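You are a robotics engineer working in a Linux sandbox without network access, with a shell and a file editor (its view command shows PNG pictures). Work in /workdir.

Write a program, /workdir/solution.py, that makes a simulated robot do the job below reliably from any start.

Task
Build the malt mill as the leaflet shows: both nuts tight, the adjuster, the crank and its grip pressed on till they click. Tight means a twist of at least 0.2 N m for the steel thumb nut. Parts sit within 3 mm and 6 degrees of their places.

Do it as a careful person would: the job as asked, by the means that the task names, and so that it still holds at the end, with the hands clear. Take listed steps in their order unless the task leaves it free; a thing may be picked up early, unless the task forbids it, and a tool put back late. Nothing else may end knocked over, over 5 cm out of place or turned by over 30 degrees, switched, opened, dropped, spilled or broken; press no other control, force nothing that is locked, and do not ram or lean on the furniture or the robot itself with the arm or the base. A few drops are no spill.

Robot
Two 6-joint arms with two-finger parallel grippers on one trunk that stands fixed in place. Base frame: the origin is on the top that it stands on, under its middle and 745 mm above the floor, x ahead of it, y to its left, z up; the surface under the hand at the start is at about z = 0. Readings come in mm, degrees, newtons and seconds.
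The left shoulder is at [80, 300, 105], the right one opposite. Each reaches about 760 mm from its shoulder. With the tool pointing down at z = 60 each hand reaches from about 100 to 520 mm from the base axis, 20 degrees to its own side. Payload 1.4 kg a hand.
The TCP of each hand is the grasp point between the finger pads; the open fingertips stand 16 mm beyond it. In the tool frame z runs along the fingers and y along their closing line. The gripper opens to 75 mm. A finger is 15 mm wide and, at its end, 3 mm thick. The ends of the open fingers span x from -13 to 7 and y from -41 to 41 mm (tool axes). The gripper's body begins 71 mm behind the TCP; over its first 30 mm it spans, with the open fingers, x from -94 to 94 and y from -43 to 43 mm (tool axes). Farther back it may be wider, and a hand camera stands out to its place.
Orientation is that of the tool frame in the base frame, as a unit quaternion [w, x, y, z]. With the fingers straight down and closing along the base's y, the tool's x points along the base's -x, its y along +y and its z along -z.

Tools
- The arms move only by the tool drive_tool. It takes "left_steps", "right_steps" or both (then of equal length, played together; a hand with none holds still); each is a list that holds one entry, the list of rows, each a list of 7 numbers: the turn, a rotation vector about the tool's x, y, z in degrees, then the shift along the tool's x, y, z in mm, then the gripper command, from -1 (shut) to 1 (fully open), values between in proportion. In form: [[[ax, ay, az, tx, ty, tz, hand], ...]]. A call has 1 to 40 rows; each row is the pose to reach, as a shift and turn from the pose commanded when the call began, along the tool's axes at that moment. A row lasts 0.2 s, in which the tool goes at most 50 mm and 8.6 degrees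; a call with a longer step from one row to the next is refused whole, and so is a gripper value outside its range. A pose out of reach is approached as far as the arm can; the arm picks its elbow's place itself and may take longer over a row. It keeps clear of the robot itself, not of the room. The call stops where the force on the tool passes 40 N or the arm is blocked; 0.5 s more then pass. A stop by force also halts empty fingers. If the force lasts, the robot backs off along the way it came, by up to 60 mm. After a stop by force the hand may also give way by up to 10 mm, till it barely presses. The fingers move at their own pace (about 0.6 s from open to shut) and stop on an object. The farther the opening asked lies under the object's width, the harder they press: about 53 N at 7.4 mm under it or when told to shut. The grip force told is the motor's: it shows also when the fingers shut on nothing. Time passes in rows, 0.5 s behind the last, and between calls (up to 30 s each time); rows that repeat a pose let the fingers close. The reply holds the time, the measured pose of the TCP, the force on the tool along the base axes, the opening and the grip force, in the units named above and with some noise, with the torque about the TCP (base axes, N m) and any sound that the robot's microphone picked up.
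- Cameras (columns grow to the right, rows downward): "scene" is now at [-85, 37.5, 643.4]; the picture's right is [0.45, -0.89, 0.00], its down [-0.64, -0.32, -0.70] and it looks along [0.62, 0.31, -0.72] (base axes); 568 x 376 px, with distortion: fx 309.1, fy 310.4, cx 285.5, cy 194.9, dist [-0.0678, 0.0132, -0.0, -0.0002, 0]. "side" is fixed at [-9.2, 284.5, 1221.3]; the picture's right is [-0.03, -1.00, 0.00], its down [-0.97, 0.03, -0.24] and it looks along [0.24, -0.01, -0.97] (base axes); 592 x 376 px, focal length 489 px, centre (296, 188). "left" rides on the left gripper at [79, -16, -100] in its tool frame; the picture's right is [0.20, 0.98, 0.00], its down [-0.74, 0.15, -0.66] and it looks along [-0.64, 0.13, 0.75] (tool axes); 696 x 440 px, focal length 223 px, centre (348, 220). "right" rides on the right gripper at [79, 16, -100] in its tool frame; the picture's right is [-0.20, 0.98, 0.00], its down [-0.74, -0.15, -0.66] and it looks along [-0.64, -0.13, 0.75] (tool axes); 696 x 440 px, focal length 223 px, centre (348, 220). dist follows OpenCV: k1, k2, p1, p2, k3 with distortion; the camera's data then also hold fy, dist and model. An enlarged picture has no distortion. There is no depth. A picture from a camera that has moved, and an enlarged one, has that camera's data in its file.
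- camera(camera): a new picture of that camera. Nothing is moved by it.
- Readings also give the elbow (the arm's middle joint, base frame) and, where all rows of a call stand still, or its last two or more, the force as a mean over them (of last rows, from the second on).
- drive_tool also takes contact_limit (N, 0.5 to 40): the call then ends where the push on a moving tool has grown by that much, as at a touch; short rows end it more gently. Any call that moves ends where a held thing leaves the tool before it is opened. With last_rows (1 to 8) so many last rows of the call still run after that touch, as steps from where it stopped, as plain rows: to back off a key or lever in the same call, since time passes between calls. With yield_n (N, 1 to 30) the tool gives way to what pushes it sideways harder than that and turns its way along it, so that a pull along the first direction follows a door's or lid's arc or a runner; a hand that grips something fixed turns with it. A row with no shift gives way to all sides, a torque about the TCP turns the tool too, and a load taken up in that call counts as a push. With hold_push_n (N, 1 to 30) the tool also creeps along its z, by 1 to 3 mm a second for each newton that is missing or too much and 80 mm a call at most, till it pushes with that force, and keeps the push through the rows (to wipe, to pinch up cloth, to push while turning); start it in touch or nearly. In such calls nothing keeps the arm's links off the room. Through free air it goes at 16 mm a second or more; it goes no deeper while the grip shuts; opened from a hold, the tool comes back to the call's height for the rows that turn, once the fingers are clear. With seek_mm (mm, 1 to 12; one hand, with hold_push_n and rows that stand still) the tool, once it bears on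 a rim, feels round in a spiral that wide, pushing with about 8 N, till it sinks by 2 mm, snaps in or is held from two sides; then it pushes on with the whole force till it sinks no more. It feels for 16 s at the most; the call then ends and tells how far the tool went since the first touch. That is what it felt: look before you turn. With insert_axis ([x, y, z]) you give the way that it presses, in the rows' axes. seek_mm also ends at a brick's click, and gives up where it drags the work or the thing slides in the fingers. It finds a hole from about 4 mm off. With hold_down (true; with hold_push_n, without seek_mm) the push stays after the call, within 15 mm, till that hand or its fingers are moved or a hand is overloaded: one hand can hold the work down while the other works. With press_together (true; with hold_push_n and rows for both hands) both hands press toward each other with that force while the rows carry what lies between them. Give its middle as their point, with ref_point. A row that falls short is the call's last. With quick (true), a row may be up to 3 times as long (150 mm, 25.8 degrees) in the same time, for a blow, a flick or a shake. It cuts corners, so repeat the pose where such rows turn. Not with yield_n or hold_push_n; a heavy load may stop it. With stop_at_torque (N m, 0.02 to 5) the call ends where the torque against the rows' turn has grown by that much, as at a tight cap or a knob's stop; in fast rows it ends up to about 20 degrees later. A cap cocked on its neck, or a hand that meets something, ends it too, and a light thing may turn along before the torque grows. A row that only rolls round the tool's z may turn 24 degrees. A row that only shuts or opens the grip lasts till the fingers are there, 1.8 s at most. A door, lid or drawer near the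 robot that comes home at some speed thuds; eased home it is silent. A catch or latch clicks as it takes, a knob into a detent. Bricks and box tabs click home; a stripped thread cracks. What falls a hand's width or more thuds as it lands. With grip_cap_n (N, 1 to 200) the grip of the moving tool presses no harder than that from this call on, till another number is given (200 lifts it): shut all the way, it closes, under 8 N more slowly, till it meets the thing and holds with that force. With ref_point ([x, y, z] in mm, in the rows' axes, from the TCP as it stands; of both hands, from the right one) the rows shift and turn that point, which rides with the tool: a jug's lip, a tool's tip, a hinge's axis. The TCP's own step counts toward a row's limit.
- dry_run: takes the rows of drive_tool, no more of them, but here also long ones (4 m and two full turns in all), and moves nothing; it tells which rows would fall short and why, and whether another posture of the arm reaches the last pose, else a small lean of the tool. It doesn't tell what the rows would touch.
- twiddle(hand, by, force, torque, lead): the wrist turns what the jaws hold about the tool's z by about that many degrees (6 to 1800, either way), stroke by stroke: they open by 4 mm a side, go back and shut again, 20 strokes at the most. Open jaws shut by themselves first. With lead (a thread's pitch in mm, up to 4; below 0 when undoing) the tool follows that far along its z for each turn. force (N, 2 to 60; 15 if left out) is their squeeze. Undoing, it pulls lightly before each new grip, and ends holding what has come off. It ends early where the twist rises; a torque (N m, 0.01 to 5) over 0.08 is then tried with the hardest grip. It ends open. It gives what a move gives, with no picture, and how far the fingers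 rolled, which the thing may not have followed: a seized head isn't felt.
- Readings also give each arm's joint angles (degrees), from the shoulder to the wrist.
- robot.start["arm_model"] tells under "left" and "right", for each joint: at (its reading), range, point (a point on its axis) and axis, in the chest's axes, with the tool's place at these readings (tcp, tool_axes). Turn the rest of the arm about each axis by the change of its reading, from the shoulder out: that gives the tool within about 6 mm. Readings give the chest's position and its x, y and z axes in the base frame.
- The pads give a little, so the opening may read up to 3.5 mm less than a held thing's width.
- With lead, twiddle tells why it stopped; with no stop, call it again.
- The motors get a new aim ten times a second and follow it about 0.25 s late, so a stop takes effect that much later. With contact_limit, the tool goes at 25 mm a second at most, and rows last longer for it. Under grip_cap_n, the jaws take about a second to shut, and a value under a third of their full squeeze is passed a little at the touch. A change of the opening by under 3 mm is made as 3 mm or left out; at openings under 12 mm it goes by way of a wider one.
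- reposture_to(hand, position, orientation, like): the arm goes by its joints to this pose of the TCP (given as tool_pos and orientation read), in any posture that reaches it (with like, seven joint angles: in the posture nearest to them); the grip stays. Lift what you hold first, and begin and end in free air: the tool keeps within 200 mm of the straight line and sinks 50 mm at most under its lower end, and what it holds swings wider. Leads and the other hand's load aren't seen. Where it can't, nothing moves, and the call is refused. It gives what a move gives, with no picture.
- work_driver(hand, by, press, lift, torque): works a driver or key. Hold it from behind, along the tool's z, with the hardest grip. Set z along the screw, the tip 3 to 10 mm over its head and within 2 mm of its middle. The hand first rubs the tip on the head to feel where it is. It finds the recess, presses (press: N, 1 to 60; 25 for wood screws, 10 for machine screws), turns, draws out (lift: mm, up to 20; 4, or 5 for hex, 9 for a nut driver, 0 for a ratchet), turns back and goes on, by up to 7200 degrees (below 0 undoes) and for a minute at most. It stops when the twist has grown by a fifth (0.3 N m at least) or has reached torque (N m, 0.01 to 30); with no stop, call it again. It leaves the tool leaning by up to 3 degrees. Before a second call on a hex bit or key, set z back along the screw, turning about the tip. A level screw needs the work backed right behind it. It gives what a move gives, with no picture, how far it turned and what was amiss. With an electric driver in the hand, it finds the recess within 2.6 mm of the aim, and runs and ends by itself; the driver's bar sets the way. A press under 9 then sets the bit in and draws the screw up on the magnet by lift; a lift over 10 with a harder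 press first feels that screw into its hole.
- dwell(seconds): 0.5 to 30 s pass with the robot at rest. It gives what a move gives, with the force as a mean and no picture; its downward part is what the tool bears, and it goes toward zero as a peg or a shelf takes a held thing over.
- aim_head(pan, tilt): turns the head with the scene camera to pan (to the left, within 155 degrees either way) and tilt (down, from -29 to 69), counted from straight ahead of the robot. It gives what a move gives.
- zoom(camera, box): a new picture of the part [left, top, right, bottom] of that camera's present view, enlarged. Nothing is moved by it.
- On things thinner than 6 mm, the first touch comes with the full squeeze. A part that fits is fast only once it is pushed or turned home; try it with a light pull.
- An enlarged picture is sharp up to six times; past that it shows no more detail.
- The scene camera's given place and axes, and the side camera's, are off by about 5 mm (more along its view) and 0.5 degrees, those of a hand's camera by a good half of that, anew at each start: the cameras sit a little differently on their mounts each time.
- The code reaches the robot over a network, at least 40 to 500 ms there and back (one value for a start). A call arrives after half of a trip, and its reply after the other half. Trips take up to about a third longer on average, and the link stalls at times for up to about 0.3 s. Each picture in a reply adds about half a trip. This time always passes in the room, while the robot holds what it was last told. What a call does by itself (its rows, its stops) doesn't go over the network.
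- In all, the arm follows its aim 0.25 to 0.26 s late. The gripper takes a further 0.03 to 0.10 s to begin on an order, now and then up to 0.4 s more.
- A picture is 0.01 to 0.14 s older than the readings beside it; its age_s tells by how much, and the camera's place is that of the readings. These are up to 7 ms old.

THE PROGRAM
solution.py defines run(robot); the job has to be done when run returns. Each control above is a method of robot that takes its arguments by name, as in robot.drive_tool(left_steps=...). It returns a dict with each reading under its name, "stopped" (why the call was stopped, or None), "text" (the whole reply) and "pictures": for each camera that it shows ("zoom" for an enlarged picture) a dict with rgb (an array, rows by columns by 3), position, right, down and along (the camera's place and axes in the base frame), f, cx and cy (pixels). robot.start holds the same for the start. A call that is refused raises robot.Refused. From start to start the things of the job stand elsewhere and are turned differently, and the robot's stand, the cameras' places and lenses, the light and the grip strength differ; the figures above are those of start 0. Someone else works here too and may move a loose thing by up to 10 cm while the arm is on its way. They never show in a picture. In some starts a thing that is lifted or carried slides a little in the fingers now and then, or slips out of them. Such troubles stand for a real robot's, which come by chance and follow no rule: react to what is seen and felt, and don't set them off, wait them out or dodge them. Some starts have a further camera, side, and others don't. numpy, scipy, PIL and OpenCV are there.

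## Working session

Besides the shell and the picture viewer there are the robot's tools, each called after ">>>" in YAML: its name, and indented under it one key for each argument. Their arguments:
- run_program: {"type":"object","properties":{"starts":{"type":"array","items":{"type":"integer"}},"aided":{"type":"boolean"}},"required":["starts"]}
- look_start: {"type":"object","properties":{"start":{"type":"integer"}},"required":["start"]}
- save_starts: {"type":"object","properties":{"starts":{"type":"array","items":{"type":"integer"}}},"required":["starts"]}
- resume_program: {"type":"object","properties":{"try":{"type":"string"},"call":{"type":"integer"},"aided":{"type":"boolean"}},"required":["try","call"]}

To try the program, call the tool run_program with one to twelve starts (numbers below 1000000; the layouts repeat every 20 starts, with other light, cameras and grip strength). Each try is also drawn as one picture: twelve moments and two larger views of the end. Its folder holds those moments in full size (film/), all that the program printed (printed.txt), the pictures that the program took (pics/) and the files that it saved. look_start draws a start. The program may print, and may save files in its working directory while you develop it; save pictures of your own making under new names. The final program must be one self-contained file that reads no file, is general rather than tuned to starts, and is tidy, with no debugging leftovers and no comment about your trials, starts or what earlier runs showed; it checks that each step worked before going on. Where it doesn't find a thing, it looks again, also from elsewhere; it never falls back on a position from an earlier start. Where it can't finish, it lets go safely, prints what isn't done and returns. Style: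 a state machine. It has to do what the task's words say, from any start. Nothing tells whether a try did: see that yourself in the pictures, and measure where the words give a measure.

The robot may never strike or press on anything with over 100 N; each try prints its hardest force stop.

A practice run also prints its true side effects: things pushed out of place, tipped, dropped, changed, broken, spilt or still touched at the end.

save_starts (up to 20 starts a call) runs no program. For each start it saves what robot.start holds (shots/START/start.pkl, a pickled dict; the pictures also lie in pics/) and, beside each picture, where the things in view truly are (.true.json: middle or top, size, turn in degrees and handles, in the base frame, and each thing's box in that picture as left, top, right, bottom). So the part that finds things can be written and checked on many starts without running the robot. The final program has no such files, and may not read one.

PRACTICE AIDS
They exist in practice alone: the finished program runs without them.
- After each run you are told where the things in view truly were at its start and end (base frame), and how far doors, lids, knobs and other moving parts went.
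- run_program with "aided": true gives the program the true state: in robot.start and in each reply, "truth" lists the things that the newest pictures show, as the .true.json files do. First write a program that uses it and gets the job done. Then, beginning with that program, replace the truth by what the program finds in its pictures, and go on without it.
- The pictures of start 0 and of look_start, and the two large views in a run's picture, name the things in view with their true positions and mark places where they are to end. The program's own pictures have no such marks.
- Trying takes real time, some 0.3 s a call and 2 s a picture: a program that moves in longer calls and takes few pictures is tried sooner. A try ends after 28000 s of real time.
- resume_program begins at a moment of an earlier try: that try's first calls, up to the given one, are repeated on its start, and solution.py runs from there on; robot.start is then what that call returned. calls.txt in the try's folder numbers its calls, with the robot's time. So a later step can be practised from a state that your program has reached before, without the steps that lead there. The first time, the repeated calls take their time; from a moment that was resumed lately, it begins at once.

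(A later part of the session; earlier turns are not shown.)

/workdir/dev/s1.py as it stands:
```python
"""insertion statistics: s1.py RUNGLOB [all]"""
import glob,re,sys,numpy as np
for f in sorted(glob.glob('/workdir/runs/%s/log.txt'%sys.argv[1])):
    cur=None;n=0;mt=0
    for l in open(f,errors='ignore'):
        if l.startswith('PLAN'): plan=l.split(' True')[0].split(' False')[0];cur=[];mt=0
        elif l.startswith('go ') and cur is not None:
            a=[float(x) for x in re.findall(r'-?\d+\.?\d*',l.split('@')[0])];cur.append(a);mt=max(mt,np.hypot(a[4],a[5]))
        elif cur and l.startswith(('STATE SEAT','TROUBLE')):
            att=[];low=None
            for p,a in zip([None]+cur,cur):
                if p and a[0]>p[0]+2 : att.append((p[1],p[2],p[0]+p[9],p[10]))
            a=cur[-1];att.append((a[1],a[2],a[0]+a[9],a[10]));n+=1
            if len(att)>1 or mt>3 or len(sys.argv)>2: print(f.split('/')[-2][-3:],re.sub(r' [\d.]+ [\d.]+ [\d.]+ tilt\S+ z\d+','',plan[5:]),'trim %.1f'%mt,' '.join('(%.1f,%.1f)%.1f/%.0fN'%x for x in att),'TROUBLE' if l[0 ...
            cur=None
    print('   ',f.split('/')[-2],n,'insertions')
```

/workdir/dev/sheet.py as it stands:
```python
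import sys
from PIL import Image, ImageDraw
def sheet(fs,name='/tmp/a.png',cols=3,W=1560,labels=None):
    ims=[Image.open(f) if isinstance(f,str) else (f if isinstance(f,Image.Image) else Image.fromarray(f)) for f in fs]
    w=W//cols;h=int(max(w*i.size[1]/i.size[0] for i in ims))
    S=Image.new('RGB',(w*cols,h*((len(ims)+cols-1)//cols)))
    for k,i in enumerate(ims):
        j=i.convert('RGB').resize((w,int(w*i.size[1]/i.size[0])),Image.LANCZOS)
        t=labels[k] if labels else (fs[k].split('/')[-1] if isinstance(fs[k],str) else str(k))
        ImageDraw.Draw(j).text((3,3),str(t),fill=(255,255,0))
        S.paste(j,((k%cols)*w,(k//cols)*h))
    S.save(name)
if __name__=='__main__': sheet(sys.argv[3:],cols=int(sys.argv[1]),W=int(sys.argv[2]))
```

>>> run_program:
  starts: [500,501,502,503,504,506,512,515]

```text
start 500: the program ran to its end; ended at 2605 s after 1180 calls; force stops 0; side effects: none; picture: runs/036_start500/film.png
truly, at the start (base frame, mm): bronze bush middle [223.0, 427.0, 20.0], turned -158.0 degrees; bronze bush middle [282.0, 721.0, 8.0], turned 109.0 degrees; bronze bush middle [157.0, 257.0, 8.0], turned -17.0 degrees; bronze bush middle [346.0, 723.0, 8.0], turned 170.0 degrees; long drive roller middle [510.0, 682.0, 28.0], turned 155.0 degrees; short idler roller middle [441.0, 705.0, 66.0], turned -70.0 degrees; white thrust ring middle [212.0, 591.0, 17.0], turned -49.0 degrees; black spacer tube middle [470.0, 150.0, 59.0], turned -90.0 degrees; white thrust ring middle [394.0, 576.0, 17.0], turned -33.0 degrees; black spacer tube middle [470.0, 80.0, 59.0], turned -90.0 degrees; red end plate middle [460.0, 320.0, 27.0], turned -90.0 degrees; steel thumb nut middle [315.0, 142.0, 20.0], turned -142.0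 degrees; steel thumb nut middle [416.0, 3.0, 20.0], turned 116.0 degrees; yellow gap adjuster middle [280.0, 96.0, 20.0], turned -120.0 degrees; green crank middle [385.0, 152.0, 23.0], turned 121.0 degrees; wooden crank grip middle [210.0, 152.0, 23.0], turned -42.0 degrees
truly, at the end (base frame, mm): bronze bush middle [315.0, 304.0, 41.0], turned -172.0 degrees; bronze bush middle [290.0, 571.0, 20.0], turned -1.0 degrees; bronze bush middle [315.0, 337.0, 41.0], turned -66.0 degrees; bronze bush middle [315.0, 337.0, 144.0], turned -170.0 degrees; long drive roller middle [315.0, 337.0, 106.0], turned 176.0 degrees; short idler roller middle [316.0, 304.0, 100.0], turned -88.0 degrees; white thrust ring middle [316.0, 304.0, 130.0], turned -81.0 degrees; black spacer tube middle [316.0, 380.0, 89.0], turned -104.0 degrees; white thrust ring middle [315.0, 337.0, 130.0], turned -82.0 degrees; black spacer tube middle [315.0, 259.0, 89.0], turned -39.0 degrees; red end plate middle [315.0, 321.0, 140.0], turned -90.0 degrees; steel thumb nut middle [315.0, 142.0, 20.0], turned -142.0 degrees; steel thumb nut middle [416.0, 3.0, 20.0], turned 116.0 degrees; yellow gap adjuster middle [280.0, 96.0, 20.0], turned -120.0 degrees; green crank middle [385.0, 152.0, 23.0], turned 121.0 degrees; wooden crank grip middle [210.0, 152.0, 23.0], turned -43.0 degrees
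step 10: stopped in row 13 (left hand): the held thing left the tool; the commanded pose is now the measured one
step 10: the seat of the bush is not where it was
step 10: the seat of the bush is not where it was
step 10: the seat of the bush is not where it was
step 10: the seat of the bush is not where it was
step 10: the seat of the bush is not where it was
step 10: the seat of the bush is not where it was
step 10: the seat of the bush is not where it was
step 10: the seat of the bush is not where it was
Not done: bush, bush, nut, nut, adjuster, crank, grip

start 501: the program ran to its end; ended at 1735 s after 873 calls; force stops 0; side effects: none; picture: runs/036_start501/film.png
truly, at the start (base frame, mm): bronze bush middle [210.0, 488.0, 20.0], turned -38.0 degrees; bronze bush middle [373.0, 532.0, 20.0], turned -87.0 degrees; bronze bush middle [275.0, 613.0, 20.0], turned -130.0 degrees; long drive roller middle [467.0, 652.0, 28.0], turned -101.0 degrees; short idler roller middle [473.0, 461.0, 28.0], turned 67.0 degrees; white thrust ring middle [230.0, 720.0, 5.0], turned 90.0 degrees; black spacer tube middle [470.0, 150.0, 59.0], turned -90.0 degrees; white thrust ring middle [182.0, 756.0, 5.0], turned -113.0 degrees; black spacer tube middle [470.0, 80.0, 59.0], turned -90.0 degrees; red end plate middle [460.0, 320.0, 27.0], turned -90.0 degrees; steel thumb nut middle [311.0, 175.0, 20.0], turned 19.0 degrees; steel thumb nut middle [292.0, 22.0, 20.0], turned 43.0 degrees; yellow gap adjuster middle [285.0, 76.0, 20.0], turned -177.0 degrees; green crank middle [385.0, 117.0, 23.0], turned 62.0 degrees; wooden crank grip middle [429.0, -88.0, 11.0], turned 33.0 degrees; sugar drops carton middle [365.0, -270.0, 11.0], turned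 -86.0 degrees
truly, at the end (base frame, mm): bronze bush middle [315.0, 337.0, 144.0], turned 177.0 degrees; bronze bush middle [292.0, 495.0, 20.0], turned 15.0 degrees; bronze bush middle [316.0, 303.0, 41.0], turned 74.0 degrees; long drive roller middle [315.0, 337.0, 106.0], turned 51.0 degrees; short idler roller middle [316.0, 303.0, 100.0], turned 67.0 degrees; white thrust ring middle [315.0, 337.0, 130.0], turned 94.0 degrees; black spacer tube middle [315.0, 260.0, 89.0], turned -71.0 degrees; white thrust ring middle [316.0, 303.0, 130.0], turned 128.0 degrees; black spacer tube middle [316.0, 380.0, 89.0], turned -107.0 degrees; red end plate middle [315.0, 320.0, 140.0], turned -90.0 degrees; steel thumb nut middle [311.0, 175.0, 20.0], turned 19.0 degrees; steel thumb nut middle [292.0, 22.0, 20.0], turned 43.0 degrees; yellow gap adjuster middle [285.0, 76.0, 20.0], turned -177.0 degrees; green crank middle [385.0, 117.0, 23.0], turned 62.0 degrees; wooden crank grip middle [429.0, -88.0, 11.0], turned 33.0 degrees; sugar drops carton middle [365.0, -270.0, 11.0], turned -86.0 degrees
step 10: the seat of the bush is not where it was
step 10: the seat of the bush is not where it was
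step 10: the seat of the bush is not where it was
step 10: stopped in row 10 (left hand): the held thing left the tool; the commanded pose is now the measured one
step 10: the seat of the bush is not where it was
step 10: the seat of the bush is not where it was
step 10: the seat of the bush is not where it was
step 10: the seat of the bush is not where it was
step 10: the seat of the bush is not where it was
Not done: bush, bush, nut, nut, adjuster, crank, grip

start 502: the program ran to its end; ended at 2794 s after 1357 calls; force stops 0; side effects: none; picture: runs/036_start502/film.png
truly, at the start (base frame, mm): bronze bush middle [215.0, 726.0, 8.0], turned -75.0 degrees; bronze bush middle [302.0, 451.0, 20.0], turned -155.0 degrees; bronze bush middle [391.0, 505.0, 20.0], turned -126.0 degrees; bronze bush middle [298.0, 498.0, 20.0], turned 162.0 degrees; long drive roller middle [467.0, 640.0, 28.0], turned 93.0 degrees; short idler roller middle [444.0, 699.0, 66.0], turned -112.0 degrees; white thrust ring middle [229.0, 456.0, 17.0], turned -12.0 degrees; black spacer tube middle [470.0, 150.0, 59.0], turned -90.0 degrees; black spacer tube middle [470.0, 80.0, 59.0], turned -90.0 degrees; red end plate middle [460.0, 320.0, 27.0], turned -90.0 degrees; steel thumb nut middle [297.0, 129.0, 20.0], turned -64.0 degrees; steel thumb nut middle [334.0, 185.0, 20.0], turned -38.0 degrees; yellow gap adjuster middle [299.0, 43.0, 20.0], turned 152.0 degrees; green crank middle [399.0, 80.0, 23.0], turned -69.0 degrees; wooden crank grip middle [154.0, 11.0, 11.0], turned 167.0 degrees; sugar drops carton middle [365.0, -270.0, 11.0], turned -86.0 degrees
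truly, at the end (base frame, mm): bronze bush middle [316.0, 303.0, 144.0], turned 153.0 degrees; bronze bush middle [316.0, 337.0, 144.0], turned -23.0 degrees; bronze bush middle [316.0, 336.0, 41.0], turned -101.0 degrees; bronze bush middle [316.0, 303.0, 41.0], turned 22.0 degrees; long drive roller middle [316.0, 337.0, 106.0], turned 76.0 degrees; short idler roller middle [316.0, 303.0, 100.0], turned -133.0 degrees; white thrust ring middle [316.0, 337.0, 130.0], turned -3.0 degrees; black spacer tube middle [315.0, 260.0, 88.0], turned -74.0 degrees; black spacer tube middle [316.0, 380.0, 88.0], turned -100.0 degrees; red end plate middle [315.0, 320.0, 140.0], turned -90.0 degrees; steel thumb nut middle [315.0, 260.0, 153.0], turned -88.0 degrees; steel thumb nut middle [315.0, 380.0, 153.0], turned -171.0 degrees; yellow gap adjuster middle [316.0, 303.0, 163.0], turned -129.0 degrees; green crank middle [317.0, 388.0, 194.0], turned -91.0 degrees; wooden crank grip middle [317.0, 439.0, 222.0], turned 55.0 degrees; sugar drops carton middle [365.0, -270.0, 11.0], turned -86.0 degrees
step 10: the bush is gone from its place
step 10: the seat of the bush is not where it was
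step 10: the seat of the bush is not where it was
step 11: the seat of the bush is not where it was
step 11: the seat of the bush is not where it was
step 16: the seat of the grip is not where it was
The mill is built.

start 503: the program ran to its end; ended at 2738 s after 1463 calls; force stops 0; side effects: none; picture: runs/036_start503/film.png
truly, at the start (base frame, mm): bronze bush middle [241.0, 516.0, 20.0], turned -69.0 degrees; bronze bush middle [332.0, 481.0, 20.0], turned -114.0 degrees; bronze bush middle [391.0, 474.0, 20.0], turned 29.0 degrees; bronze bush middle [390.0, 685.0, 20.0], turned 36.0 degrees; long drive roller middle [393.0, 425.0, 32.0], turned 141.0 degrees; short idler roller middle [478.0, 673.0, 28.0], turned 100.0 degrees; white thrust ring middle [343.0, 763.0, 5.0], turned -33.0 degrees; black spacer tube middle [470.0, 150.0, 59.0], turned -90.0 degrees; white thrust ring middle [213.0, 461.0, 17.0], turned 104.0 degrees; black spacer tube middle [470.0, 80.0, 59.0], turned -90.0 degrees; red end plate middle [460.0, 320.0, 27.0], turned -90.0 degrees; steel thumb nut middle [292.0, 182.0, 20.0], turned 106.0 degrees; steel thumb nut middle [294.0, 105.0, 20.0], turned 3.0 degrees; yellow gap adjuster middle [287.0, 50.0, 20.0], turned 76.0 degrees; green crank middle [380.0, 35.0, 46.0], turned -25.0 degrees; wooden crank grip middle [444.0, -36.0, 23.0], turned -120.0 degrees
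truly, at the end (base frame, mm): bronze bush middle [315.0, 304.0, 41.0], turned -23.0 degrees; bronze bush middle [315.0, 304.0, 144.0], turned -37.0 degrees; bronze bush middle [315.0, 336.0, 41.0], turned -137.0 degrees; bronze bush middle [315.0, 337.0, 144.0], turned 158.0 degrees; long drive roller middle [315.0, 337.0, 106.0], turned -37.0 degrees; short idler roller middle [315.0, 304.0, 100.0], turned 93.0 degrees; white thrust ring middle [315.0, 338.0, 130.0], turned -101.0 degrees; black spacer tube middle [315.0, 380.0, 88.0], turned -93.0 degrees; white thrust ring middle [315.0, 304.0, 130.0], turned -33.0 degrees; black spacer tube middle [315.0, 260.0, 88.0], turned -49.0 degrees; red end plate middle [315.0, 320.0, 140.0], turned -90.0 degrees; steel thumb nut middle [315.0, 260.0, 153.0], turned 68.0 degrees; steel thumb nut middle [315.0, 380.0, 153.0], turned -98.0 degrees; yellow gap adjuster middle [315.0, 304.0, 163.0], turned 108.0 degrees; green crank middle [315.0, 388.0, 194.0], turned -90.0 degrees; wooden crank grip middle [315.0, 439.0, 223.0], turned 150.0 degrees
step 10: the seat of the bush is not where it was
step 10: the seat of the bush is not where it was
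step 10: the bush is gone from its place
step 10: the seat of the bush is not where it was
step 16: stopped in row 3 (left hand): the arm was blocked; the commanded pose is now the measured one
The mill is built.

start 504: the program ran to its end; ended at 2944 s after 1258 calls; force stops 0; side effects: none; picture: runs/036_start504/film.png
truly, at the start (base frame, mm): bronze bush middle [201.0, 704.0, 8.0], turned -104.0 degrees; bronze bush middle [303.0, 452.0, 20.0], turned 117.0 degrees; bronze bush middle [287.0, 676.0, 20.0], turned 103.0 degrees; bronze bush middle [297.0, 633.0, 20.0], turned 64.0 degrees; long drive roller middle [477.0, 645.0, 28.0], turned 97.0 degrees; short idler roller middle [448.0, 699.0, 66.0], turned -28.0 degrees; white thrust ring middle [404.0, 479.0, 17.0], turned 121.0 degrees; black spacer tube middle [470.0, 150.0, 59.0], turned -90.0 degrees; white thrust ring middle [355.0, 460.0, 17.0], turned -68.0 degrees; black spacer tube middle [470.0, 80.0, 59.0], turned -90.0 degrees; red end plate middle [460.0, 320.0, 27.0], turned -90.0 degrees; steel thumb nut middle [292.0, 172.0, 20.0], turned -104.0 degrees; steel thumb nut middle [411.0, 112.0, 20.0], turned 103.0 degrees; yellow gap adjuster middle [330.0, 20.0, 20.0], turned -143.0 degrees; green crank middle [370.0, 80.0, 46.0], turned 90.0 degrees; wooden crank grip middle [208.0, 70.0, 24.0], turned 176.0 degrees
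truly, at the end (base frame, mm): bronze bush middle [316.0, 303.0, 41.0], turned -160.0 degrees; bronze bush middle [316.0, 337.0, 144.0], turned -90.0 degrees; bronze bush middle [316.0, 337.0, 41.0], turned -97.0 degrees; bronze bush middle [316.0, 304.0, 144.0], turned -106.0 degrees; long drive roller middle [316.0, 337.0, 106.0], turned 98.0 degrees; short idler roller middle [316.0, 303.0, 100.0], turned -42.0 degrees; white thrust ring middle [317.0, 304.0, 130.0], turned 56.0 degrees; black spacer tube middle [315.0, 380.0, 89.0], turned -87.0 degrees; white thrust ring middle [316.0, 337.0, 130.0], turned 179.0 degrees; black spacer tube middle [316.0, 260.0, 89.0], turned -48.0 degrees; red end plate middle [315.0, 321.0, 140.0], turned -90.0 degrees; steel thumb nut middle [292.0, 172.0, 20.0], turned -104.0 degrees; steel thumb nut middle [411.0, 112.0, 20.0], turned 103.0 degrees; yellow gap adjuster middle [330.0, 20.0, 20.0], turned -143.0 degrees; green crank middle [370.0, 80.0, 46.0], turned 90.0 degrees; wooden crank grip middle [207.0, 66.0, 23.0], turned -103.0 degrees
step 3: the fingers do not get around the long roller
step 3: the fingers do not get around the long roller
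step 10: the seat of the bush is not where it was
step 10: the seat of the bush is not where it was
step 10: the seat of the bush is not where it was
step 10: the seat of the bush is not where it was
step 10: the seat of the bush is not where it was
step 11: the seat of the bush is not where it was
step 11: the seat of the bush is not where it was
step 11: the seat of the bush is not where it was
step 11: the seat of the bush is not where it was
step 11: the seat of the bush is not where it was
step 11: the seat of the bush is not where it was
step 11: the seat of the bush is not where it was
step 11: the seat of the bush is not where it was
step 11: the seat of the bush is not where it was
Not done: bush, nut, nut, adjuster, crank, grip

start 506: the program ran to its end; ended at 5697 s after 2018 calls; force stops 0; side effects: none; picture: runs/036_start506/film.png
truly, at the start (base frame, mm): bronze bush middle [366.0, 658.0, 20.0], turned -51.0 degrees; bronze bush middle [211.0, 703.0, 10.0], turned -176.0 degrees; bronze bush middle [414.0, 587.0, 20.0], turned 70.0 degrees; bronze bush middle [343.0, 461.0, 20.0], turned 131.0 degrees; long drive roller middle [540.0, 425.0, 16.0], turned 5.0 degrees; short idler roller middle [446.0, 698.0, 66.0], turned -69.0 degrees; white thrust ring middle [335.0, 508.0, 17.0], turned -124.0 degrees; black spacer tube middle [470.0, 150.0, 59.0], turned -90.0 degrees; white thrust ring middle [151.0, 307.0, 5.0], turned 54.0 degrees; black spacer tube middle [470.0, 80.0, 59.0], turned -90.0 degrees; red end plate middle [460.0, 320.0, 27.0], turned -90.0 degrees; steel thumb nut middle [248.0, 60.0, 20.0], turned -158.0 degrees; steel thumb nut middle [410.0, 109.0, 20.0], turned -106.0 degrees; yellow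 gap adjuster middle [285.0, 144.0, 20.0], turned 156.0 degrees; green crank middle [370.0, 80.0, 46.0], turned 90.0 degrees; wooden crank grip middle [204.0, 153.0, 23.0], turned -7.0 degrees
truly, at the end (base frame, mm): bronze bush middle [316.0, 304.0, 41.0], turned 26.0 degrees; bronze bush middle [255.0, 582.0, 20.0], turned 64.0 degrees; bronze bush middle [263.0, 559.0, 22.0], turned -93.0 degrees; bronze bush middle [316.0, 337.0, 41.0], turned -23.0 degrees; long drive roller middle [316.0, 338.0, 106.0], turned 134.0 degrees; short idler roller middle [316.0, 305.0, 100.0], turned -90.0 degrees; white thrust ring middle [316.0, 305.0, 130.0], turned 122.0 degrees; black spacer tube middle [315.0, 380.0, 89.0], turned -94.0 degrees; black spacer tube middle [316.0, 260.0, 89.0], turned -50.0 degrees; red end plate middle [315.0, 321.0, 140.0], turned -90.0 degrees; steel thumb nut middle [248.0, 60.0, 20.0], turned -158.0 degrees; steel thumb nut middle [410.0, 109.0, 20.0], turned -106.0 degrees; yellow gap adjuster middle [285.0, 144.0, 20.0], turned 156.0 degrees; green crank middle [370.0, 80.0, 46.0], turned 90.0 degrees; wooden crank grip middle [205.0, 153.0, 23.0], turned -5.0 degrees; sugar drops carton middle [365.0, -270.0, 11.0], turned -86.0 degrees
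step 9: stopped in row 9 (left hand): the held thing left the tool; the commanded pose is now the measured one
step 10: the seat of the bush is not where it was
step 10: the part cannot be left there as it is held
step 10: the seat of the bush is not where it was
step 10: the bush is gone from its place
step 10: no bush is to be found
step 10: no bush is to be found
step 10: the bush is gone from its place
step 10: the bush is gone from its place
step 10: the bush is gone from its place
Not done: bush, bush, nut, nut, adjuster, crank, grip

start 512: the program ran to its end; ended at 3532 s after 1526 calls; force stops 0; side effects: none; picture: runs/036_start512/film.png
truly, at the start (base frame, mm): bronze bush middle [359.0, 666.0, 20.0], turned -1.0 degrees; bronze bush middle [189.0, 632.0, 20.0], turned -1.0 degrees; bronze bush middle [372.0, 446.0, 20.0], turned -122.0 degrees; long drive roller middle [458.0, 634.0, 28.0], turned 35.0 degrees; short idler roller middle [459.0, 579.0, 28.0], turned -146.0 degrees; white thrust ring middle [196.0, 572.0, 17.0], turned -31.0 degrees; black spacer tube middle [420.0, 150.0, 59.0], turned -90.0 degrees; white thrust ring middle [274.0, 727.0, 5.0], turned 49.0 degrees; black spacer tube middle [420.0, 80.0, 59.0], turned -90.0 degrees; red end plate middle [410.0, 320.0, 27.0], turned -90.0 degrees; steel thumb nut middle [257.0, 82.0, 20.0], turned -114.0 degrees; steel thumb nut middle [271.0, 32.0, 20.0], turned -25.0 degrees; yellow gap adjuster middle [283.0, 176.0, 20.0], turned 31.0 degrees; green crank middle [320.0, 80.0, 46.0], turned 90.0 degrees; wooden crank grip middle [86.0, 66.0, 11.0], turned -17.0 degrees; gypsum pot middle [410.0, -225.0, 12.0], turned -90.0 degrees
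truly, at the end (base frame, mm): bronze bush middle [266.0, 336.0, 41.0], turned 22.0 degrees; bronze bush middle [266.0, 304.0, 144.0], turned -78.0 degrees; bronze bush middle [266.0, 304.0, 41.0], turned 26.0 degrees; bronze bush middle [266.0, 337.0, 144.0], turned 22.0 degrees; long drive roller middle [266.0, 337.0, 106.0], turned 41.0 degrees; short idler roller middle [266.0, 304.0, 100.0], turned 178.0 degrees; white thrust ring middle [266.0, 305.0, 130.0], turned -180.0 degrees; black spacer tube middle [265.0, 260.0, 88.0], turned -79.0 degrees; white thrust ring middle [267.0, 337.0, 130.0], turned 23.0 degrees; black spacer tube middle [265.0, 381.0, 88.0], turned -100.0 degrees; red end plate middle [265.0, 320.0, 140.0], turned 89.0 degrees; steel thumb nut middle [265.0, 380.0, 153.0], turned 150.0 degrees; steel thumb nut middle [265.0, 260.0, 153.0], turned -50.0 degrees; yellow gap adjuster middle [266.0, 304.0, 163.0], turned 39.0 degrees; green crank middle [266.0, 388.0, 194.0], turned -89.0 degrees; wooden crank grip middle [265.0, 438.0, 223.0], turned 108.0 degrees
step 1: the bush is gone from its place
step 10: the seat of the bush is not where it was
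step 10: the seat of the bush is not where it was
step 10: the seat of the bush is not where it was
step 10: the seat of the bush is not where it was
step 11: the bush is gone from its place
step 11: no place to look from
The mill is built.

start 515: the program ran to its end; ended at 2010 s after 967 calls; force stops 0; side effects: none; picture: runs/036_start515/film.png
truly, at the start (base frame, mm): bronze bush middle [355.0, 498.0, 20.0], turned -19.0 degrees; bronze bush middle [211.0, 358.0, 20.0], turned 77.0 degrees; bronze bush middle [418.0, 469.0, 20.0], turned -6.0 degrees; bronze bush middle [271.0, 610.0, 20.0], turned -3.0 degrees; long drive roller middle [444.0, 668.0, 28.0], turned -71.0 degrees; short idler roller middle [540.0, 514.0, 16.0], turned 1.0 degrees; white thrust ring middle [257.0, 555.0, 17.0], turned -88.0 degrees; black spacer tube middle [470.0, 150.0, 59.0], turned -90.0 degrees; white thrust ring middle [337.0, 627.0, 17.0], turned 143.0 degrees; black spacer tube middle [470.0, 80.0, 59.0], turned -90.0 degrees; red end plate middle [460.0, 320.0, 27.0], turned -90.0 degrees; steel thumb nut middle [416.0, 167.0, 20.0], turned -61.0 degrees; steel thumb nut middle [292.0, 44.0, 20.0], turned 61.0 degrees; yellow gap adjuster middle [332.0, 113.0, 20.0], turned -18.0 degrees; green crank middle [370.0, 80.0, 46.0], turned 90.0 degrees; wooden crank grip middle [511.0, 175.0, 23.0], turned -121.0 degrees
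truly, at the end (base frame, mm): bronze bush middle [315.0, 337.0, 144.0], turned -61.0 degrees; bronze bush middle [346.0, 497.0, 21.0], turned -113.0 degrees; bronze bush middle [315.0, 337.0, 41.0], turned -157.0 degrees; bronze bush middle [316.0, 304.0, 41.0], turned -153.0 degrees; long drive roller middle [315.0, 338.0, 106.0], turned 63.0 degrees; short idler roller middle [316.0, 304.0, 100.0], turned 81.0 degrees; white thrust ring middle [316.0, 304.0, 130.0], turned 95.0 degrees; black spacer tube middle [316.0, 260.0, 89.0], turned -65.0 degrees; white thrust ring middle [315.0, 338.0, 130.0], turned 176.0 degrees; black spacer tube middle [315.0, 379.0, 89.0], turned -108.0 degrees; red end plate middle [315.0, 321.0, 140.0], turned -90.0 degrees; steel thumb nut middle [416.0, 167.0, 20.0], turned -61.0 degrees; steel thumb nut middle [292.0, 44.0, 20.0], turned 61.0 degrees; yellow gap adjuster middle [332.0, 113.0, 20.0], turned -18.0 degrees; green crank middle [370.0, 80.0, 46.0], turned 90.0 degrees; wooden crank grip middle [511.0, 175.0, 23.0], turned -121.0 degrees
step 10: the seat of the bush is not where it was
step 10: the seat of the bush is not where it was
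step 10: the seat of the bush is not where it was
step 10: the seat of the bush is not where it was
step 10: the seat of the bush is not where it was
step 10: the seat of the bush is not where it was
step 10: the bush is gone from its place
step 10: the seat of the bush is not where it was
step 10: the seat of the bush is not where it was
Not done: bush, bush, nut, nut, adjuster, crank, grip
```

```bash
cd /workdir; for s in 500 501 515; do echo == $s; awk '/^DONE 8/{f=1} f' runs/036_start$s/log.txt | grep "^PLAN\|^sway\|^offset\|^TROUBLE\|^DONE" | cut -c1-130 | head -14; done; echo; grep -h "^sway" runs/036_*/log.txt | awk '{print $2}' | sort -n | tr '\n' ' '
```

```text
== 500
DONE 8 end plate 0.01 990.90 @496
PLAN 9 bush 20.54 22 32 tilt30/-15 z27 tilt29/-41 z163 True (0, 0) @501
TROUBLE 9 INSERT Trouble('stopped in row 13 (left hand): the held thing left the tool; the commanded pose is now the measured one'
PLAN 9 bush 23.19 22 32 tilt40/-36 z37 tilt39/-41 z162 True (0, 0) @547
offset 0.43 [ 0. -0.1 0.2 0.4 0.3 -0.3] #174 #175 @571
sway 0.00 [ 0. -0. 0.] #176 @571
TROUBLE 9 INSERT Trouble('the seat of the bush is not where it was')  @571
PLAN 9 bush 19.93 22 32 tilt40/-15 z37 tilt39/-42 z162 True (0, 0) @589
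offset 0.42 [-0. -0.1 0.3 2.8 0.8 0.1] #189 #190 @605
sway 0.00 [ 0. -0. 0.] #191 @605
TROUBLE 9 INSERT Trouble('the seat of the bush is not where it was')  @605
PLAN 9 bush 52.52 16 26 tilt29/-14 z25 tilt-45/149 z35 False (0, 0) @794
PLAN 9 bush 20.63 22 32 tilt-30/176 z34 tilt39/-42 z162 True (0, 0) @818
offset 0.38 [-0. -0.1 0.2 0.3 0.3 0. ] #235 #236 @836
== 501
DONE 8 end plate -0.08 973.40 @503
PLAN 9 bush 19.89 22 32 tilt29/114 z38 tilt30/-42 z163 True (0, 0) @508
offset 0.47 [ 0.1 0.3 0.2 0.7 -0.3 0.6] #163 #164 @528
sway 0.00 [-0. -0. 0.] #165 @528
TROUBLE 9 INSERT Trouble('the seat of the bush is not where it was')  @528
PLAN 9 bush 20.41 22 32 tilt28/137 z38 tilt30/-41 z163 True (0, 0) @546
offset 0.47 [0.1 0.3 0.1 0.2 0. 0.8] #178 #179 @562
sway 0.00 [-0. -0. 0.] #180 @562
TROUBLE 9 INSERT Trouble('the seat of the bush is not where it was')  @562
PLAN 9 bush 19.88 22 32 tilt30/-14 z38 tilt30/-41 z163 True (0, 0) @580
offset 0.42 [-0.1 0.1 -0.  0.1 0.2 0.5] #193 #194 @597
sway 0.00 [0. 0. 0.] #195 @597
TROUBLE 9 INSERT Trouble('the seat of the bush is not where it was')  @597
TROUBLE 9 RECOVER Trouble('stopped in row 10 (left hand): the held thing left the tool; the commanded pose is now the measured one
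== 515
DONE 8 end plate 0.24 923.40 @479
PLAN 9 bush 19.91 22 32 tilt31/-38 z39 tilt30/-41 z163 True (0, 0) @484
offset 0.46 [-0.1 0.3 -0.2 -0.1 -0.3 0.8] #155 #156 @501
sway 0.00 [-0. -0. 0.] #157 @501
TROUBLE 9 INSERT Trouble('the seat of the bush is not where it was')  @501
PLAN 9 bush 20.08 22 32 tilt31/-22 z37 tilt30/-41 z163 True (0, 0) @519
offset 0.41 [-0.1 0.2 0.1 -0.  0.8 0.7] #170 #171 @539
sway 0.00 [ 0. 0. -0.] #172 @539
TROUBLE 9 INSERT Trouble('the seat of the bush is not where it was')  @539
PLAN 9 bush 23.21 22 32 tilt39/132 z38 tilt40/-41 z162 True (0, 0) @558
offset 0.47 [-0.1 0.2 -0.  0.1 -0.9 0.5] #185 #186 @575
sway 0.00 [ 0. -0. -0.] #187 @575
TROUBLE 9 INSERT Trouble('the seat of the bush is not where it was')  @575
PLAN 9 bush 20.09 22 32 tilt40/-54 z37 tilt40/-42 z162 True (0, 0) @645

0.00 0.00 0.00 0.00 0.00 0.00 0.00 0.00 0.00 0.00 0.00 0.00 0.00 0.00 0.00 0.00 0.00 0.00 0.00 0.00 0.00 0.00 0.00 0.00 0.00 0.00 0.00 0.00 0.00 0.00 0.00 0.00 0.00 0.00 0.00 0.00 0.00 0.00 0.00 0.00 0.00 0.00 0.00 0.00 0.00 0.00 0.00 0.00 0.00 0.00 0.00 0.00 0.29 0.30 0.33 0.33 0.34 0.37 0.39 0.39 0.40 0.40 0.42 0.42 0.43 0.50 0.50 0.52 0.53 0.53 0.53 0.53 0.56 0.56 0.57 0.57 0.58 0.58 0.59 0.60 0.61 0.66 
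```

```bash
cd /workdir; for s in 500 501 502 503 504 506 512 515; do echo "== $s"; grep "^PLAN\|^sway\|^TROUBLE" runs/036_start$s/log.txt | awk '/^PLAN/{p=$2" "$(NF-4)} /^sway/{printf "%s:%s  ", p, $2}'; echo; done | cut -c1-520; cd dev; python sheet.py 3 1500 ../runs/036_start501/ov/16{3,5}.jpg ../runs/036_start515/ov/157.jpg; python s1.py '036_*' | cut -c1-190 | grep -v "TROUBLE$" | head -50
```

```text
== 500
4 z146:0.58  5 z145:0.53  9 z162:0.00  9 z162:0.00  9 z162:0.00  9 z162:0.00  9 z160:0.00  9 z163:0.00  9 z163:0.00  9 z163:0.00  
== 501
4 z145:0.53  5 z145:0.57  9 z163:0.00  9 z163:0.00  9 z163:0.00  9 z163:0.00  9 z162:0.00  9 z163:0.00  9 z163:0.00  9 z163:0.00  
== 502
4 z144:0.43  5 z146:0.57  9 z163:0.00  9 z163:0.00  9 z164:0.39  10 z162:0.00  10 z163:0.00  10 z163:0.33  15 z211:0.00  15 z228:0.50  
== 503
4 z146:0.56  5 z146:0.53  9 z163:0.00  9 z163:0.00  9 z163:0.00  9 z163:0.40  10 z162:0.42  10 z162:0.34  15 z244:0.60  15 z244:0.40  15 z209:0.56  
== 504
4 z145:0.42  5 z145:0.53  9 z163:0.00  9 z163:0.00  9 z163:0.00  9 z163:0.00  9 z163:0.00  9 z163:0.33  10 z162:0.00  10 z162:0.00  10 z162:0.00  10 z162:0.00  10 z162:0.00  10 z162:0.00  10 z162:0.00  10 z162:0.00  10 z162:0.00  
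== 506
4 z146:0.61  5 z146:0.59  9 z163:0.00  9 z162:0.00  
== 512
4 z145:0.58  5 z146:0.52  9 z162:0.00  9 z162:0.00  9 z162:0.00  9 z162:0.00  9 z164:0.30  10 z162:0.37  10 z162:0.29  15 z214:0.66  
== 515
4 z145:0.39  5 z145:0.50  9 z163:0.00  9 z163:0.00  9 z162:0.00  9 z162:0.00  9 z162:0.00  9 z160:0.00  9 z162:0.00  9 z160:0.00  
500 3 short roller tilt-39/-149 z145 trim 3.1 (0.0,0.0)0.5/-0N 
    036_start500 9 insertions
    036_start501 9 insertions
502 2 long roller tilt-59/-137 z95 trim 4.0 (0.0,0.0)0.5/-4N 
502 3 short roller tilt-39/-149 z145 trim 5.3 (0.0,0.0)0.8/-1N 
502 11 nut tilt29/-29 z174 trim 1.6 (0.0,0.0)18.9/4N (0.0,0.0)19.3/5N (0.0,0.0)18.8/4N (-1.1,0.7)7.1/3N 
    036_start502 16 insertions
503 7 tube tilt-39/-162 z109 trim 3.8 (0.0,0.0)8.8/1N (0.0,0.0)-0.2/0N 
503 10 bush tilt-39/-150 z162 trim 1.9 (0.0,0.0)9.5/4N (0.0,0.0)9.0/3N (0.0,0.0)8.6/4N (1.1,0.7)9.3/4N (-1.1,-0.6)7.9/5N (-0.7,1.1)9.4/4N (0.6,-1.1)8.6/5N (2.2,1.3)9.3/5N (-2.3,-1.3)1.8/1N 
503 11 nut tilt29/-30 z174 trim 1.9 (0.0,0.0)20.8/3N (0.0,0.0)8.1/2N 
503 12 nut tilt29/41 z171 trim 2.3 (0.0,0.0)19.1/2N (0.0,0.0)8.0/2N 
503 15 grip tilt59/-20 z244 trim 2.0 (0.0,0.0)33.4/3N (0.0,0.0)32.6/4N (0.0,0.0)33.0/3N (1.2,-0.5)32.9/3N (-1.2,0.5)1.2/1N 
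    036_start503 17 insertions
504 6 tube tilt-49/161 z112 trim 1.2 (0.0,0.0)120.6/10N (0.0,0.0)121.2/4N (0.0,0.0)0.1/3N 
    036_start504 10 insertions
    036_start506 9 insertions
512 10 bush tilt-40/-150 z162 trim 2.7 (0.0,0.0)9.1/5N (0.0,0.0)9.3/3N (0.0,0.0)9.2/5N (1.1,0.7)9.3/5N (-1.1,-0.7)8.6/3N (-0.7,1.1)9.5/5N (0.6,-1.1)8.6/4N (2.2,1.3)9.0/5N (-2.3,-1.3)2.0/3N 
512 11 nut tilt30/-18 z171 trim 1.1 (0.0,0.0)18.3/5N (0.0,0.0)17.6/7N (0.0,0.0)18.3/4N (-1.2,0.5)7.3/3N 
    036_start512 16 insertions
    036_start515 9 insertions
```

View /tmp/a.png

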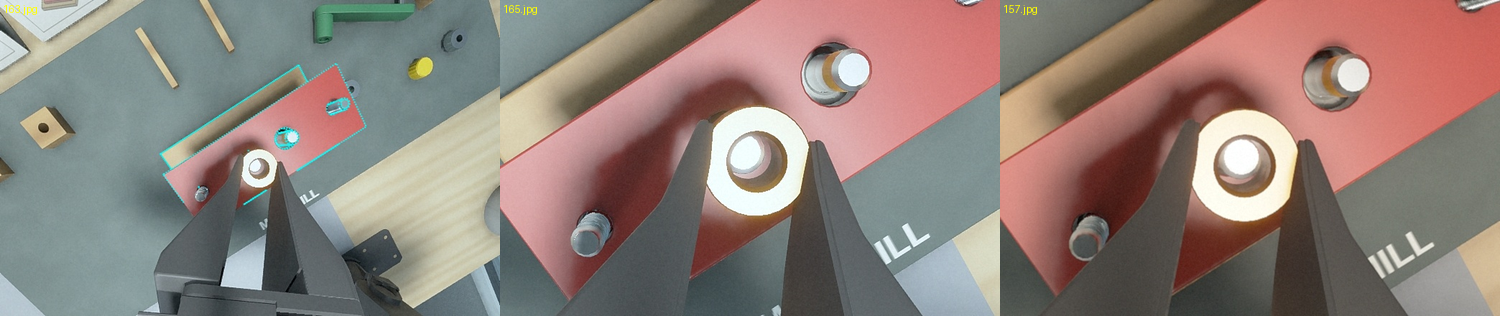

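```bash
cd /workdir; f(){ grep -v "^STATE\|^ROBOT.*stops so far: [0-9]* @" runs/036_start$1/log.txt | grep -B$3 -A$4 -m$5 "$2" | cut -c1-170; }; echo 504; f 504 "do not get around" 9 1 2; echo 503; f 503 "was blocked;.*')" 12 6 1; echo 512; f 512 "^drag " 3 22 1;  f 512 "no place to look" 8 2 1; sed -n '/^def refine/,/^def best_of/p' src/e_vision.py
```

```text
504
study long roller long roller 0.73 [-11.4  5.5  0.3 -1.5 -2.2 -3.2] #58 #59 @218
near ring 1.06 [-0.2 -1.2 0.5 0.4 -0.7 -1.3] @218
near bush 0.97 [-0.1 -0.5 -2.7 0.3 -0.5 0.9] @218
PLAN 2 long roller 23.18 32 42 tilt29/149 z33 tilt-60/-150 z84 True (0, 0) @218
sight long roller 0.33 0.33 [-0.2 -0.4 -0.4 0.  0.2 0.1] #60 @220
sight long roller 0.31 0.32 [ 0.5 0.9 -0.2 -0.4 0.  1.8] #61 @223
sight long roller 0.29 0.25 [0.5 0.9 0. 0.6 0.2 0.6] #62 @228
sight long roller 0.35 0.26 [ 0.5 0.9 0.1 0.9 -0.3 0.3] #63 @233
miss 7.14 [-1.5 1.4 6.2] 41.60 @233
TROUBLE 2 GRASP Trouble('the fingers do not get around the long roller')  @233
search [5.9 5.9 5.9 5.9] #64 @237
--
study long roller long roller 0.68 [-14.  7.9 -0.2 -1.1  0.4  0.6] #66 #67 @244
near ring 1.28 [-0.2 -0.9 0.3 -0.4 0.5 -0.5] @244
near bush 0.94 [ 0. -0.1 -3. -0.7 1.1 0.5] @244
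PLAN 2 long roller 23.99 32 42 tilt30/147 z36 tilt-59/-150 z95 True (0, 0) @244
sight long roller 0.37 0.37 [-0.1 -0.2 0.2 0.2 -0.1 -0. ] #68 @247
sight long roller 0.39 0.39 [-0.1 -0.2 -0.2 0.1 -0.2 -0.1] #69 @251
sight long roller 0.36 0.36 [-0.5 -0.8 -0.1 1.3 0.2 -2.3] #70 @256
sight long roller 0.43 0.44 [-0.6 -1. -0.  1.4 0.1 -2.2] #71 @261
miss 5.41 [ 0.9 -0.6 -4.8] 41.60 @261
TROUBLE 2 GRASP Trouble('the fingers do not get around the long roller')  @261
search [5.9 5.9 5.9 5.9] #72 @265
503
go 29.00 [-1.2 0.5 0. ] [ 1.8 -0.1 0. ] [-0.2 0.6 2.9] 0.30 2 @1337
go 14.00 [-1.2 0.5 0. ] [ 1.8 -0.1 0. ] [0.1 1.9 2.9] 0.70 2 @1338
go 6.00 [-1.2 0.5 0. ] [ 1.8 -0.1 0. ] [-0.5 1.3 2.1] 0.30 2 @1339
go 1.00 [-1.2 0.5 0. ] [ 1.8 -0.1 0. ] [-0.5 1.  2.8] -0.20 2 @1340
go -1.00 [-1.2 0.5 0. ] [ 1.8 -0.1 0. ] [0. 1. 2.2] 0.80 2 @1341
press 4.57 [ 0.1 2. -0.8] [0.4 1.3 4.3] 2 @1342
press 9.14 [ 0.2 2.4 -1.1] [0.1 0.5 7.9] 2 @1343
press 13.71 [ 0.  2.6 -0.5] [ 1.1 1.4 13.5] 2 @1344
press 18.29 [0.3 1.6 1.1] [ 0.9 1.4 17.7] 2 @1345
press 22.86 [ 0.1 0.8 -1.9] [ 0.7 2.2 21.2] 2 @1346
press 27.43 [ 0.5 1.1 -2.1] [ 0.1 1.7 26.6] 2 @1347
ROBOT drive_tool stops so far: 1 / stopped in row 3 (left hand): the arm was blocked; the commanded pose is now the measured one @1348
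TROUBLE 15 SEAT Trouble('stopped in row 3 (left hand): the arm was blocked; the commanded pose is now the measured one')  @1348
search [4.6 4.6 4.6 4.6] #385 @1355
mill 0.48 [-0.3 0. -0.1 0.6 -0.1 0.1] #386 @1357
top 0.63 1.00 [ -0.3  0.5 -12.9 -0.2  0.8 -3.5] #387 @1359
mill 0.49 [ 0.1 0.2 0.1 -0.4 0.3 -0.3] #388 @1359
swing -13.04 [ -0.3  0.4 -13.  -0.  0.6 -3.8] @1359
offset 0.52 [-0.1 -0.5 -0.1 1.4 0.4 -0.9] #389 #390 @1362
512
missing [] @106
study bush bush 0.98 [ 0.5 0.1 3. -0.4 -0.4 0.1] #17 #18 @111
sight bush 0.47 0.47 [ 0.  0.  0. -1. -0.8 0.7] #19 @115
drag [ 0. 85. 0.] tilt24/-105 z31 [ 1.4 -0.4 1.6] [0.1 1.2 9.7] @117
dragged [ 8.5  6.2 -11.4] [-1.5 -1.3 0.1] @118
study bush bush -0.44 [-113.5  -3.5 138.2  9.  -9.2  7.7] #20 #21 @125
TROUBLE 0 INSPECT Trouble('the bush is gone from its place')  @125
search [5.7 5.7 5.7 5.7] #22 @129
mill 0.59 [-0.  0. -0.1 -0.2 -0.4 -1.1] #23 @131
found [('bush', np.float64(1.07), [118.0, 345.0, 10.0])] @142
missing [] @142
study bush bush 1.01 [-0.1 -0.8 -0.3 -0.3 -0.1 -1.9] #24 #25 @147
PLAN 0 bush 17.93 22 32 tilt10/129 z38 tilt10/149 z61 True (0, 0) @147
sight bush 0.51 0.52 [-0. -0. -0.  1.  0.2 1.5] #26 @149
sight bush 0.52 0.51 [-0. -0. -0.  0.8 0.3 1.6] #27 @153
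sight bush 0.55 0.55 [-0. -0. -0.  0.5 0.5 1.4] #28 @156
miss 1.37 [ 0.4 -1. -0.3] 32.00 @156
shut 21.10 50.40 [ 1. -0.9 -0.4] @157
lifted [-0.8 -1.3 -5.7] [-1.1 -0.6 0.2] @159
held 0.59/0.60/0.60 [ 0.2 -0.6 -0.  0.1 -0.4 -0.5] 21.10 #29 @160
held 0.63/0.63/0.63 [ 0.2 -0.  0.  0.2 -0.1 -0.3] 21.10 #30 @162
held 0.61/0.61/0.61 [ 0.3 0.3 0.1 0.3 -0.2 -0.3] 21.10 #31 #32 @165
offset 0.65 [-0.1 0.2 -0.3 -1.8 -1.3 1.1] #33 #34 @165
go 12 [0. 0. 0.] [0. 0. 0.] [ 0.5 -0.3 0.5] -1.10 0 @166
go 7.00 [0. 0. 0.] [ 0.4 -0.2 0. ] [-0. -0.3 1.5] -0.70 0 @167
go 2.00 [0. 0. 0.] [ 0.4 -0.2 0. ] [-0.2 -0.6 1. ] 0.20 0 @168
study bush bush 0.88 [ 1.1 -1. -0.3 0.2 -0.2 2.2] #246 #247 @801
sight bush 0.47 0.48 [-0.2 -0.  0.3 -0.6 -1.3 -0.1] #248 @805
drag [-22.  82.1  0. ] tilt17/-90 z39 [ 1.3 0.9 -1.6] [1.1 0. 4.8] @807
dragged [ 5.9 6.2 -9.3] [ 0.8 -0.8 1.2] @808
study bush bush -0.37 [ -0.6  4. 119.  -3.6 27.5 -0.9] #249 #250 @815
TROUBLE 10 INSPECT Trouble('the bush is gone from its place')  @815
search [4.8 4.8 4.8 4.8] #251 @819
mill 0.49 [-0.1 0.1 -0. -0.3 0.5 0.4] #252 @821
TROUBLE 10 SURVEY Trouble('no place to look from')  @828
search [4.7 4.7 4.7 4.7] #253 @832
mill 0.46 [ 0.1 0.1 -0.  0.2 -1.5 0.4] #254 @834
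def refine(shape, prior, views, spread, tolerances):
    """Moves a shape till its edges lie on those of the pictures.

    The spread says how far it may go from the prior: six standard deviations, or their covariance.
    The support is the share of the visible edges found, beyond what chance gives; all directions count alike.
    """
    stiffness = np.linalg.inv(np.diag(np.square(spread, dtype=float)) if np.ndim(spread) == 1 else spread)
    frame, spacing = prior, np.clip(shape.size / 50, 1.2, 6)
    for tolerance in tolerances:
        evidence = []
        for view in views:
            points, pixels, normals = view.outline(shape, frame, spacing)
            if len(points) >= 8:
                scale = view.mm_per_pixel(points.mean(0))
                width = max(tolerance / scale, 0.7)
                sectors = np.round(heading(normals) / 22.5).astype(int) % 8
                evidence.append((pixel_slopes(view, points, normals, frame[:3, 3]), width, scale,
                                 1 / (np.bincount(sectors)[sectors] + 0.1 * len(points)),
                                 *view.steps(pixels, normals, int(max(2.5 * width, 5)))))
        if not evidence:
            return Fit(frame, 0.0, 0)
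        twist, away = np.zeros(6), offset_from(frame, prior)
        for _ in range(5):
            information, pull, found, count = np.zeros((6, 6)), np.zeros(6), 0.0, 0
            for slopes, width, scale, rarity, where, clarity in evidence:
                merit = clarity * np.exp(-0.5 * ((where - (slopes @ twist)[:, None]) / width) ** 2)
                rows, best = np.arange(len(where)), merit.argmax(1)
                noise = (max(0.4 * width, 0.15 / scale)) ** 2 * max(len(rows) / 30, 1)
                weighted = slopes.T * merit[rows, best] / noise
                information += weighted @ slopes
                pull += weighted @ where[rows, best]
                chance = 0.5 * np.minimum(2.5 * width * clarity.mean(1), 1)
                found += len(rows) * np.average(merit[rows, best] - chance, weights=rarity)
                count += len(rows)
            twist = np.linalg.solve(information + stiffness, pull - stiffness @ away)
        frame, support = nudge(frame, twist), found / count
    return Fit(frame, support, count)


def best_of(shape, frames, views, blur=1.5):
```

```bash
cd /workdir; f(){ grep -v "^STATE\|^ROBOT.*stops so far: [0-9]* @" runs/036_start$1/log.txt | grep -B$3 -A$4 -m$5 "$2" | cut -c1-150; }; for s in 502 503 515; do echo == $s; f $s "gone from" 7 0 1; done; echo == 506; awk '/^DONE 8/{f=1} f' runs/036_start506/log.txt | grep  "^TROUBLE\|^PLAN\|^found\|^study\|^down\|^missing" | cut -c1-190 | head -40
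```

```text
== 502
go -2.00 [0. 0. 0.] [ 2.1 -1.8 0. ] [-0.5 0.2 2.6] 2.00 0 @508
press 4.00 [-0.6 -0.8 -0.4] [0.3 0.9 4.2] 0 @509
press 8.00 [-0.7 -0.4 -0.5] [0.1 0.6 8.9] 0 @510
mill 0.35 [ 0.  0.1 0.1 -0.1 0.2 0.3] #155 #156 @517
gauge end plate 0.71 [-0.1 -0.2 -0.4 -0.3 -0.1 -0. ] #157 @517
DONE 8 end plate -0.03 1004.10 @517
study bush bush -0.06 [ 61.1 77.3 -61.5 -4.9 -13.8 10.6] #158 #159 @522
TROUBLE 9 INSPECT Trouble('the bush is gone from its place')  @522
== 503
sway 0.00 [ 0. -0. 0.] #187 @579
TROUBLE 9 INSERT Trouble('the seat of the bush is not where it was')  @579
held 0.60/0.61/0.61 [-0.4 0.7 -0.2 0.4 0.1 -0.2] 20.90 #188 @583
down [1.2 0.7 3.2] -0.70 @585
search [5.6 5.6 5.6 5.6] #189 @591
mill 0.48 [-0.1 -0.2 0.  1. -0.1 0.1] #190 @593
study bush bush 0.48 [-0.5 -0.6 -6.1 -0.1 0.9 -1.2] #191 #192 @598
TROUBLE 9 INSPECT Trouble('the bush is gone from its place')  @598
== 515
study bush bush 0.35 [-7.6 -7.1 -2.5 0.2 -8.5 6.5] #256 #257 @864
near grip 0.86 [ 0.4 -5.4 -1.2 -0.6 0.6 -0.4] @864
found [('bush', np.float64(0.72), [517.0, 223.0, 20.0])] @864
study bush bush 0.32 [ -5.9 -5.1 -4.4  6.3 16.4 -10.6] #258 #259 @869
near grip 0.83 [-1.5 0.8 2.4 0.3 -1.8 -2.5] @869
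missing ['bush'] @869
study bush bush -0.39 [ -0.1  1.  3. -20.8 -15.5 -2. ] #260 #261 @874
TROUBLE 9 INSPECT Trouble('the bush is gone from its place')  @874
== 506
study bush bush 0.95 [-1.3 0.7 -3.4 -0.7 -0.6 1.2] #173 #174 @575
PLAN 9 bush 20.22 22 32 tilt30/-26 z38 tilt29/-41 z163 True (0, 0) @575
TROUBLE 9 INSERT Trouble('the seat of the bush is not where it was')  @593
down [ 1.1 -0.1 3.6] 1.80 @598
study bush bush 1.05 [-0.1 -0.2 6. -1.  0.6 -0.5] #188 #189 @611
PLAN 9 bush 19.93 22 32 tilt40/-12 z37 tilt39/-42 z162 True (0, 0) @611
TROUBLE 9 INSERT Trouble('the part cannot be left there as it is held')  @622
down [1.5 0.5 3.8] 1.50 @627
study bush bush 1.04 [-0.2 0.1 -6.  0.5 -1.3 -1.1] #197 #198 @640
PLAN 9 bush 19.93 22 32 tilt40/-18 z37 tilt39/-41 z162 True (0, 0) @640
TROUBLE 9 INSERT Trouble('the seat of the bush is not where it was')  @657
down [0.4 0.3 1.7] 2.10 @662
found [('nut', np.float64(1.19), [242.0, 64.0, 19.0]), ('nut', np.float64(1.15), [404.0, 115.0, 20.0]), ('adjuster', np.float64(0.98), [279.0, 148.0, 20.0]), ('crank', np.float64(0.97), [365
study crank crank 0.99 [ 0.3 0.9 0. -1.5 -0.2 0.9] #212 #213 @713
study grip grip 0.97 [-2.4 -4.  0.5 0.2 -0.2 1.8] #214 #215 @718
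study bush bush 0.44 [-5.1 20.1 -0.2 -5.4 3.1 5.7] #216 #217 @723
study bush bush 0.32 [10.2 -7.2 17.5 -9.5 23.6 -0.3] #218 #219 @728
found [('bush', np.float64(0.53), [529.0, 4.0, 10.0]), ('bush', np.float64(0.5), [523.0, 59.0, 13.0])] @728
study bush bush 0.33 [ 6.4 -5.6 1.1 -1.6 6.5 -5.2] #220 #221 @733
study bush bush 0.36 [ 4.3 -2.7 -2.3 -2.1 8.4 4. ] #222 #223 @738
found [('bush', np.float64(0.96), [200.0, 707.0, 11.0]), ('bush', np.float64(0.57), [339.0, 336.0, 47.0])] @738
study bush bush 0.23 [ -6.3 -31. -174.5  31.5  11.6 -18.1] #224 #225 @743
missing ['bush'] @743
found [('bush', np.float64(0.61), [393.0, 852.0, 8.0])] @782
study bush bush 0.33 [ 9.4 -12.9 -5.4 -5.  5.8  0.6] #226 #227 @787
found [('bush', np.float64(0.54), [360.0, 275.0, 38.0])] @787
study bush bush 0.31 [ -2.2 -10.3 -0.7 -16.5 -2.9 15.2] #228 #229 @792
found [('bush', np.float64(0.71), [324.0, 239.0, 40.0])] @792
study bush bush 0.43 [ -41.9  29.4 -163.6  -4.2 -25.2  -5. ] #230 #231 @797
missing ['bush'] @797
found [('bush', np.float64(0.81), [358.0, 343.0, 38.0])] @834
study bush bush 0.65 [ -4.4  -3.9 -178.8 -20.6  23.3  0.6] #232 #233 @839
missing [] @839
study bush bush 0.34 [ -28.7 -24.7 -167.5  10.9  -0.1  -3.7] #234 #235 @844
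TROUBLE 9 INSPECT Trouble('the bush is gone from its place')  @844
found [('bush', np.float64(0.51), [357.0, 328.0, 31.0])] @886
study bush bush 0.59 [-10.2  3.1 -4.9 -1.7 10.7 10.3] #256 #257 @891
found [('bush', np.float64(0.58), [358.0, 284.0, 34.0])] @891
study bush bush 0.17 [ 4.1 -4.4 -5.1 2.5 5.  5.8] #258 #259 @896
found [('bush', np.float64(0.62), [358.0, 262.0, 35.0])] @896
```

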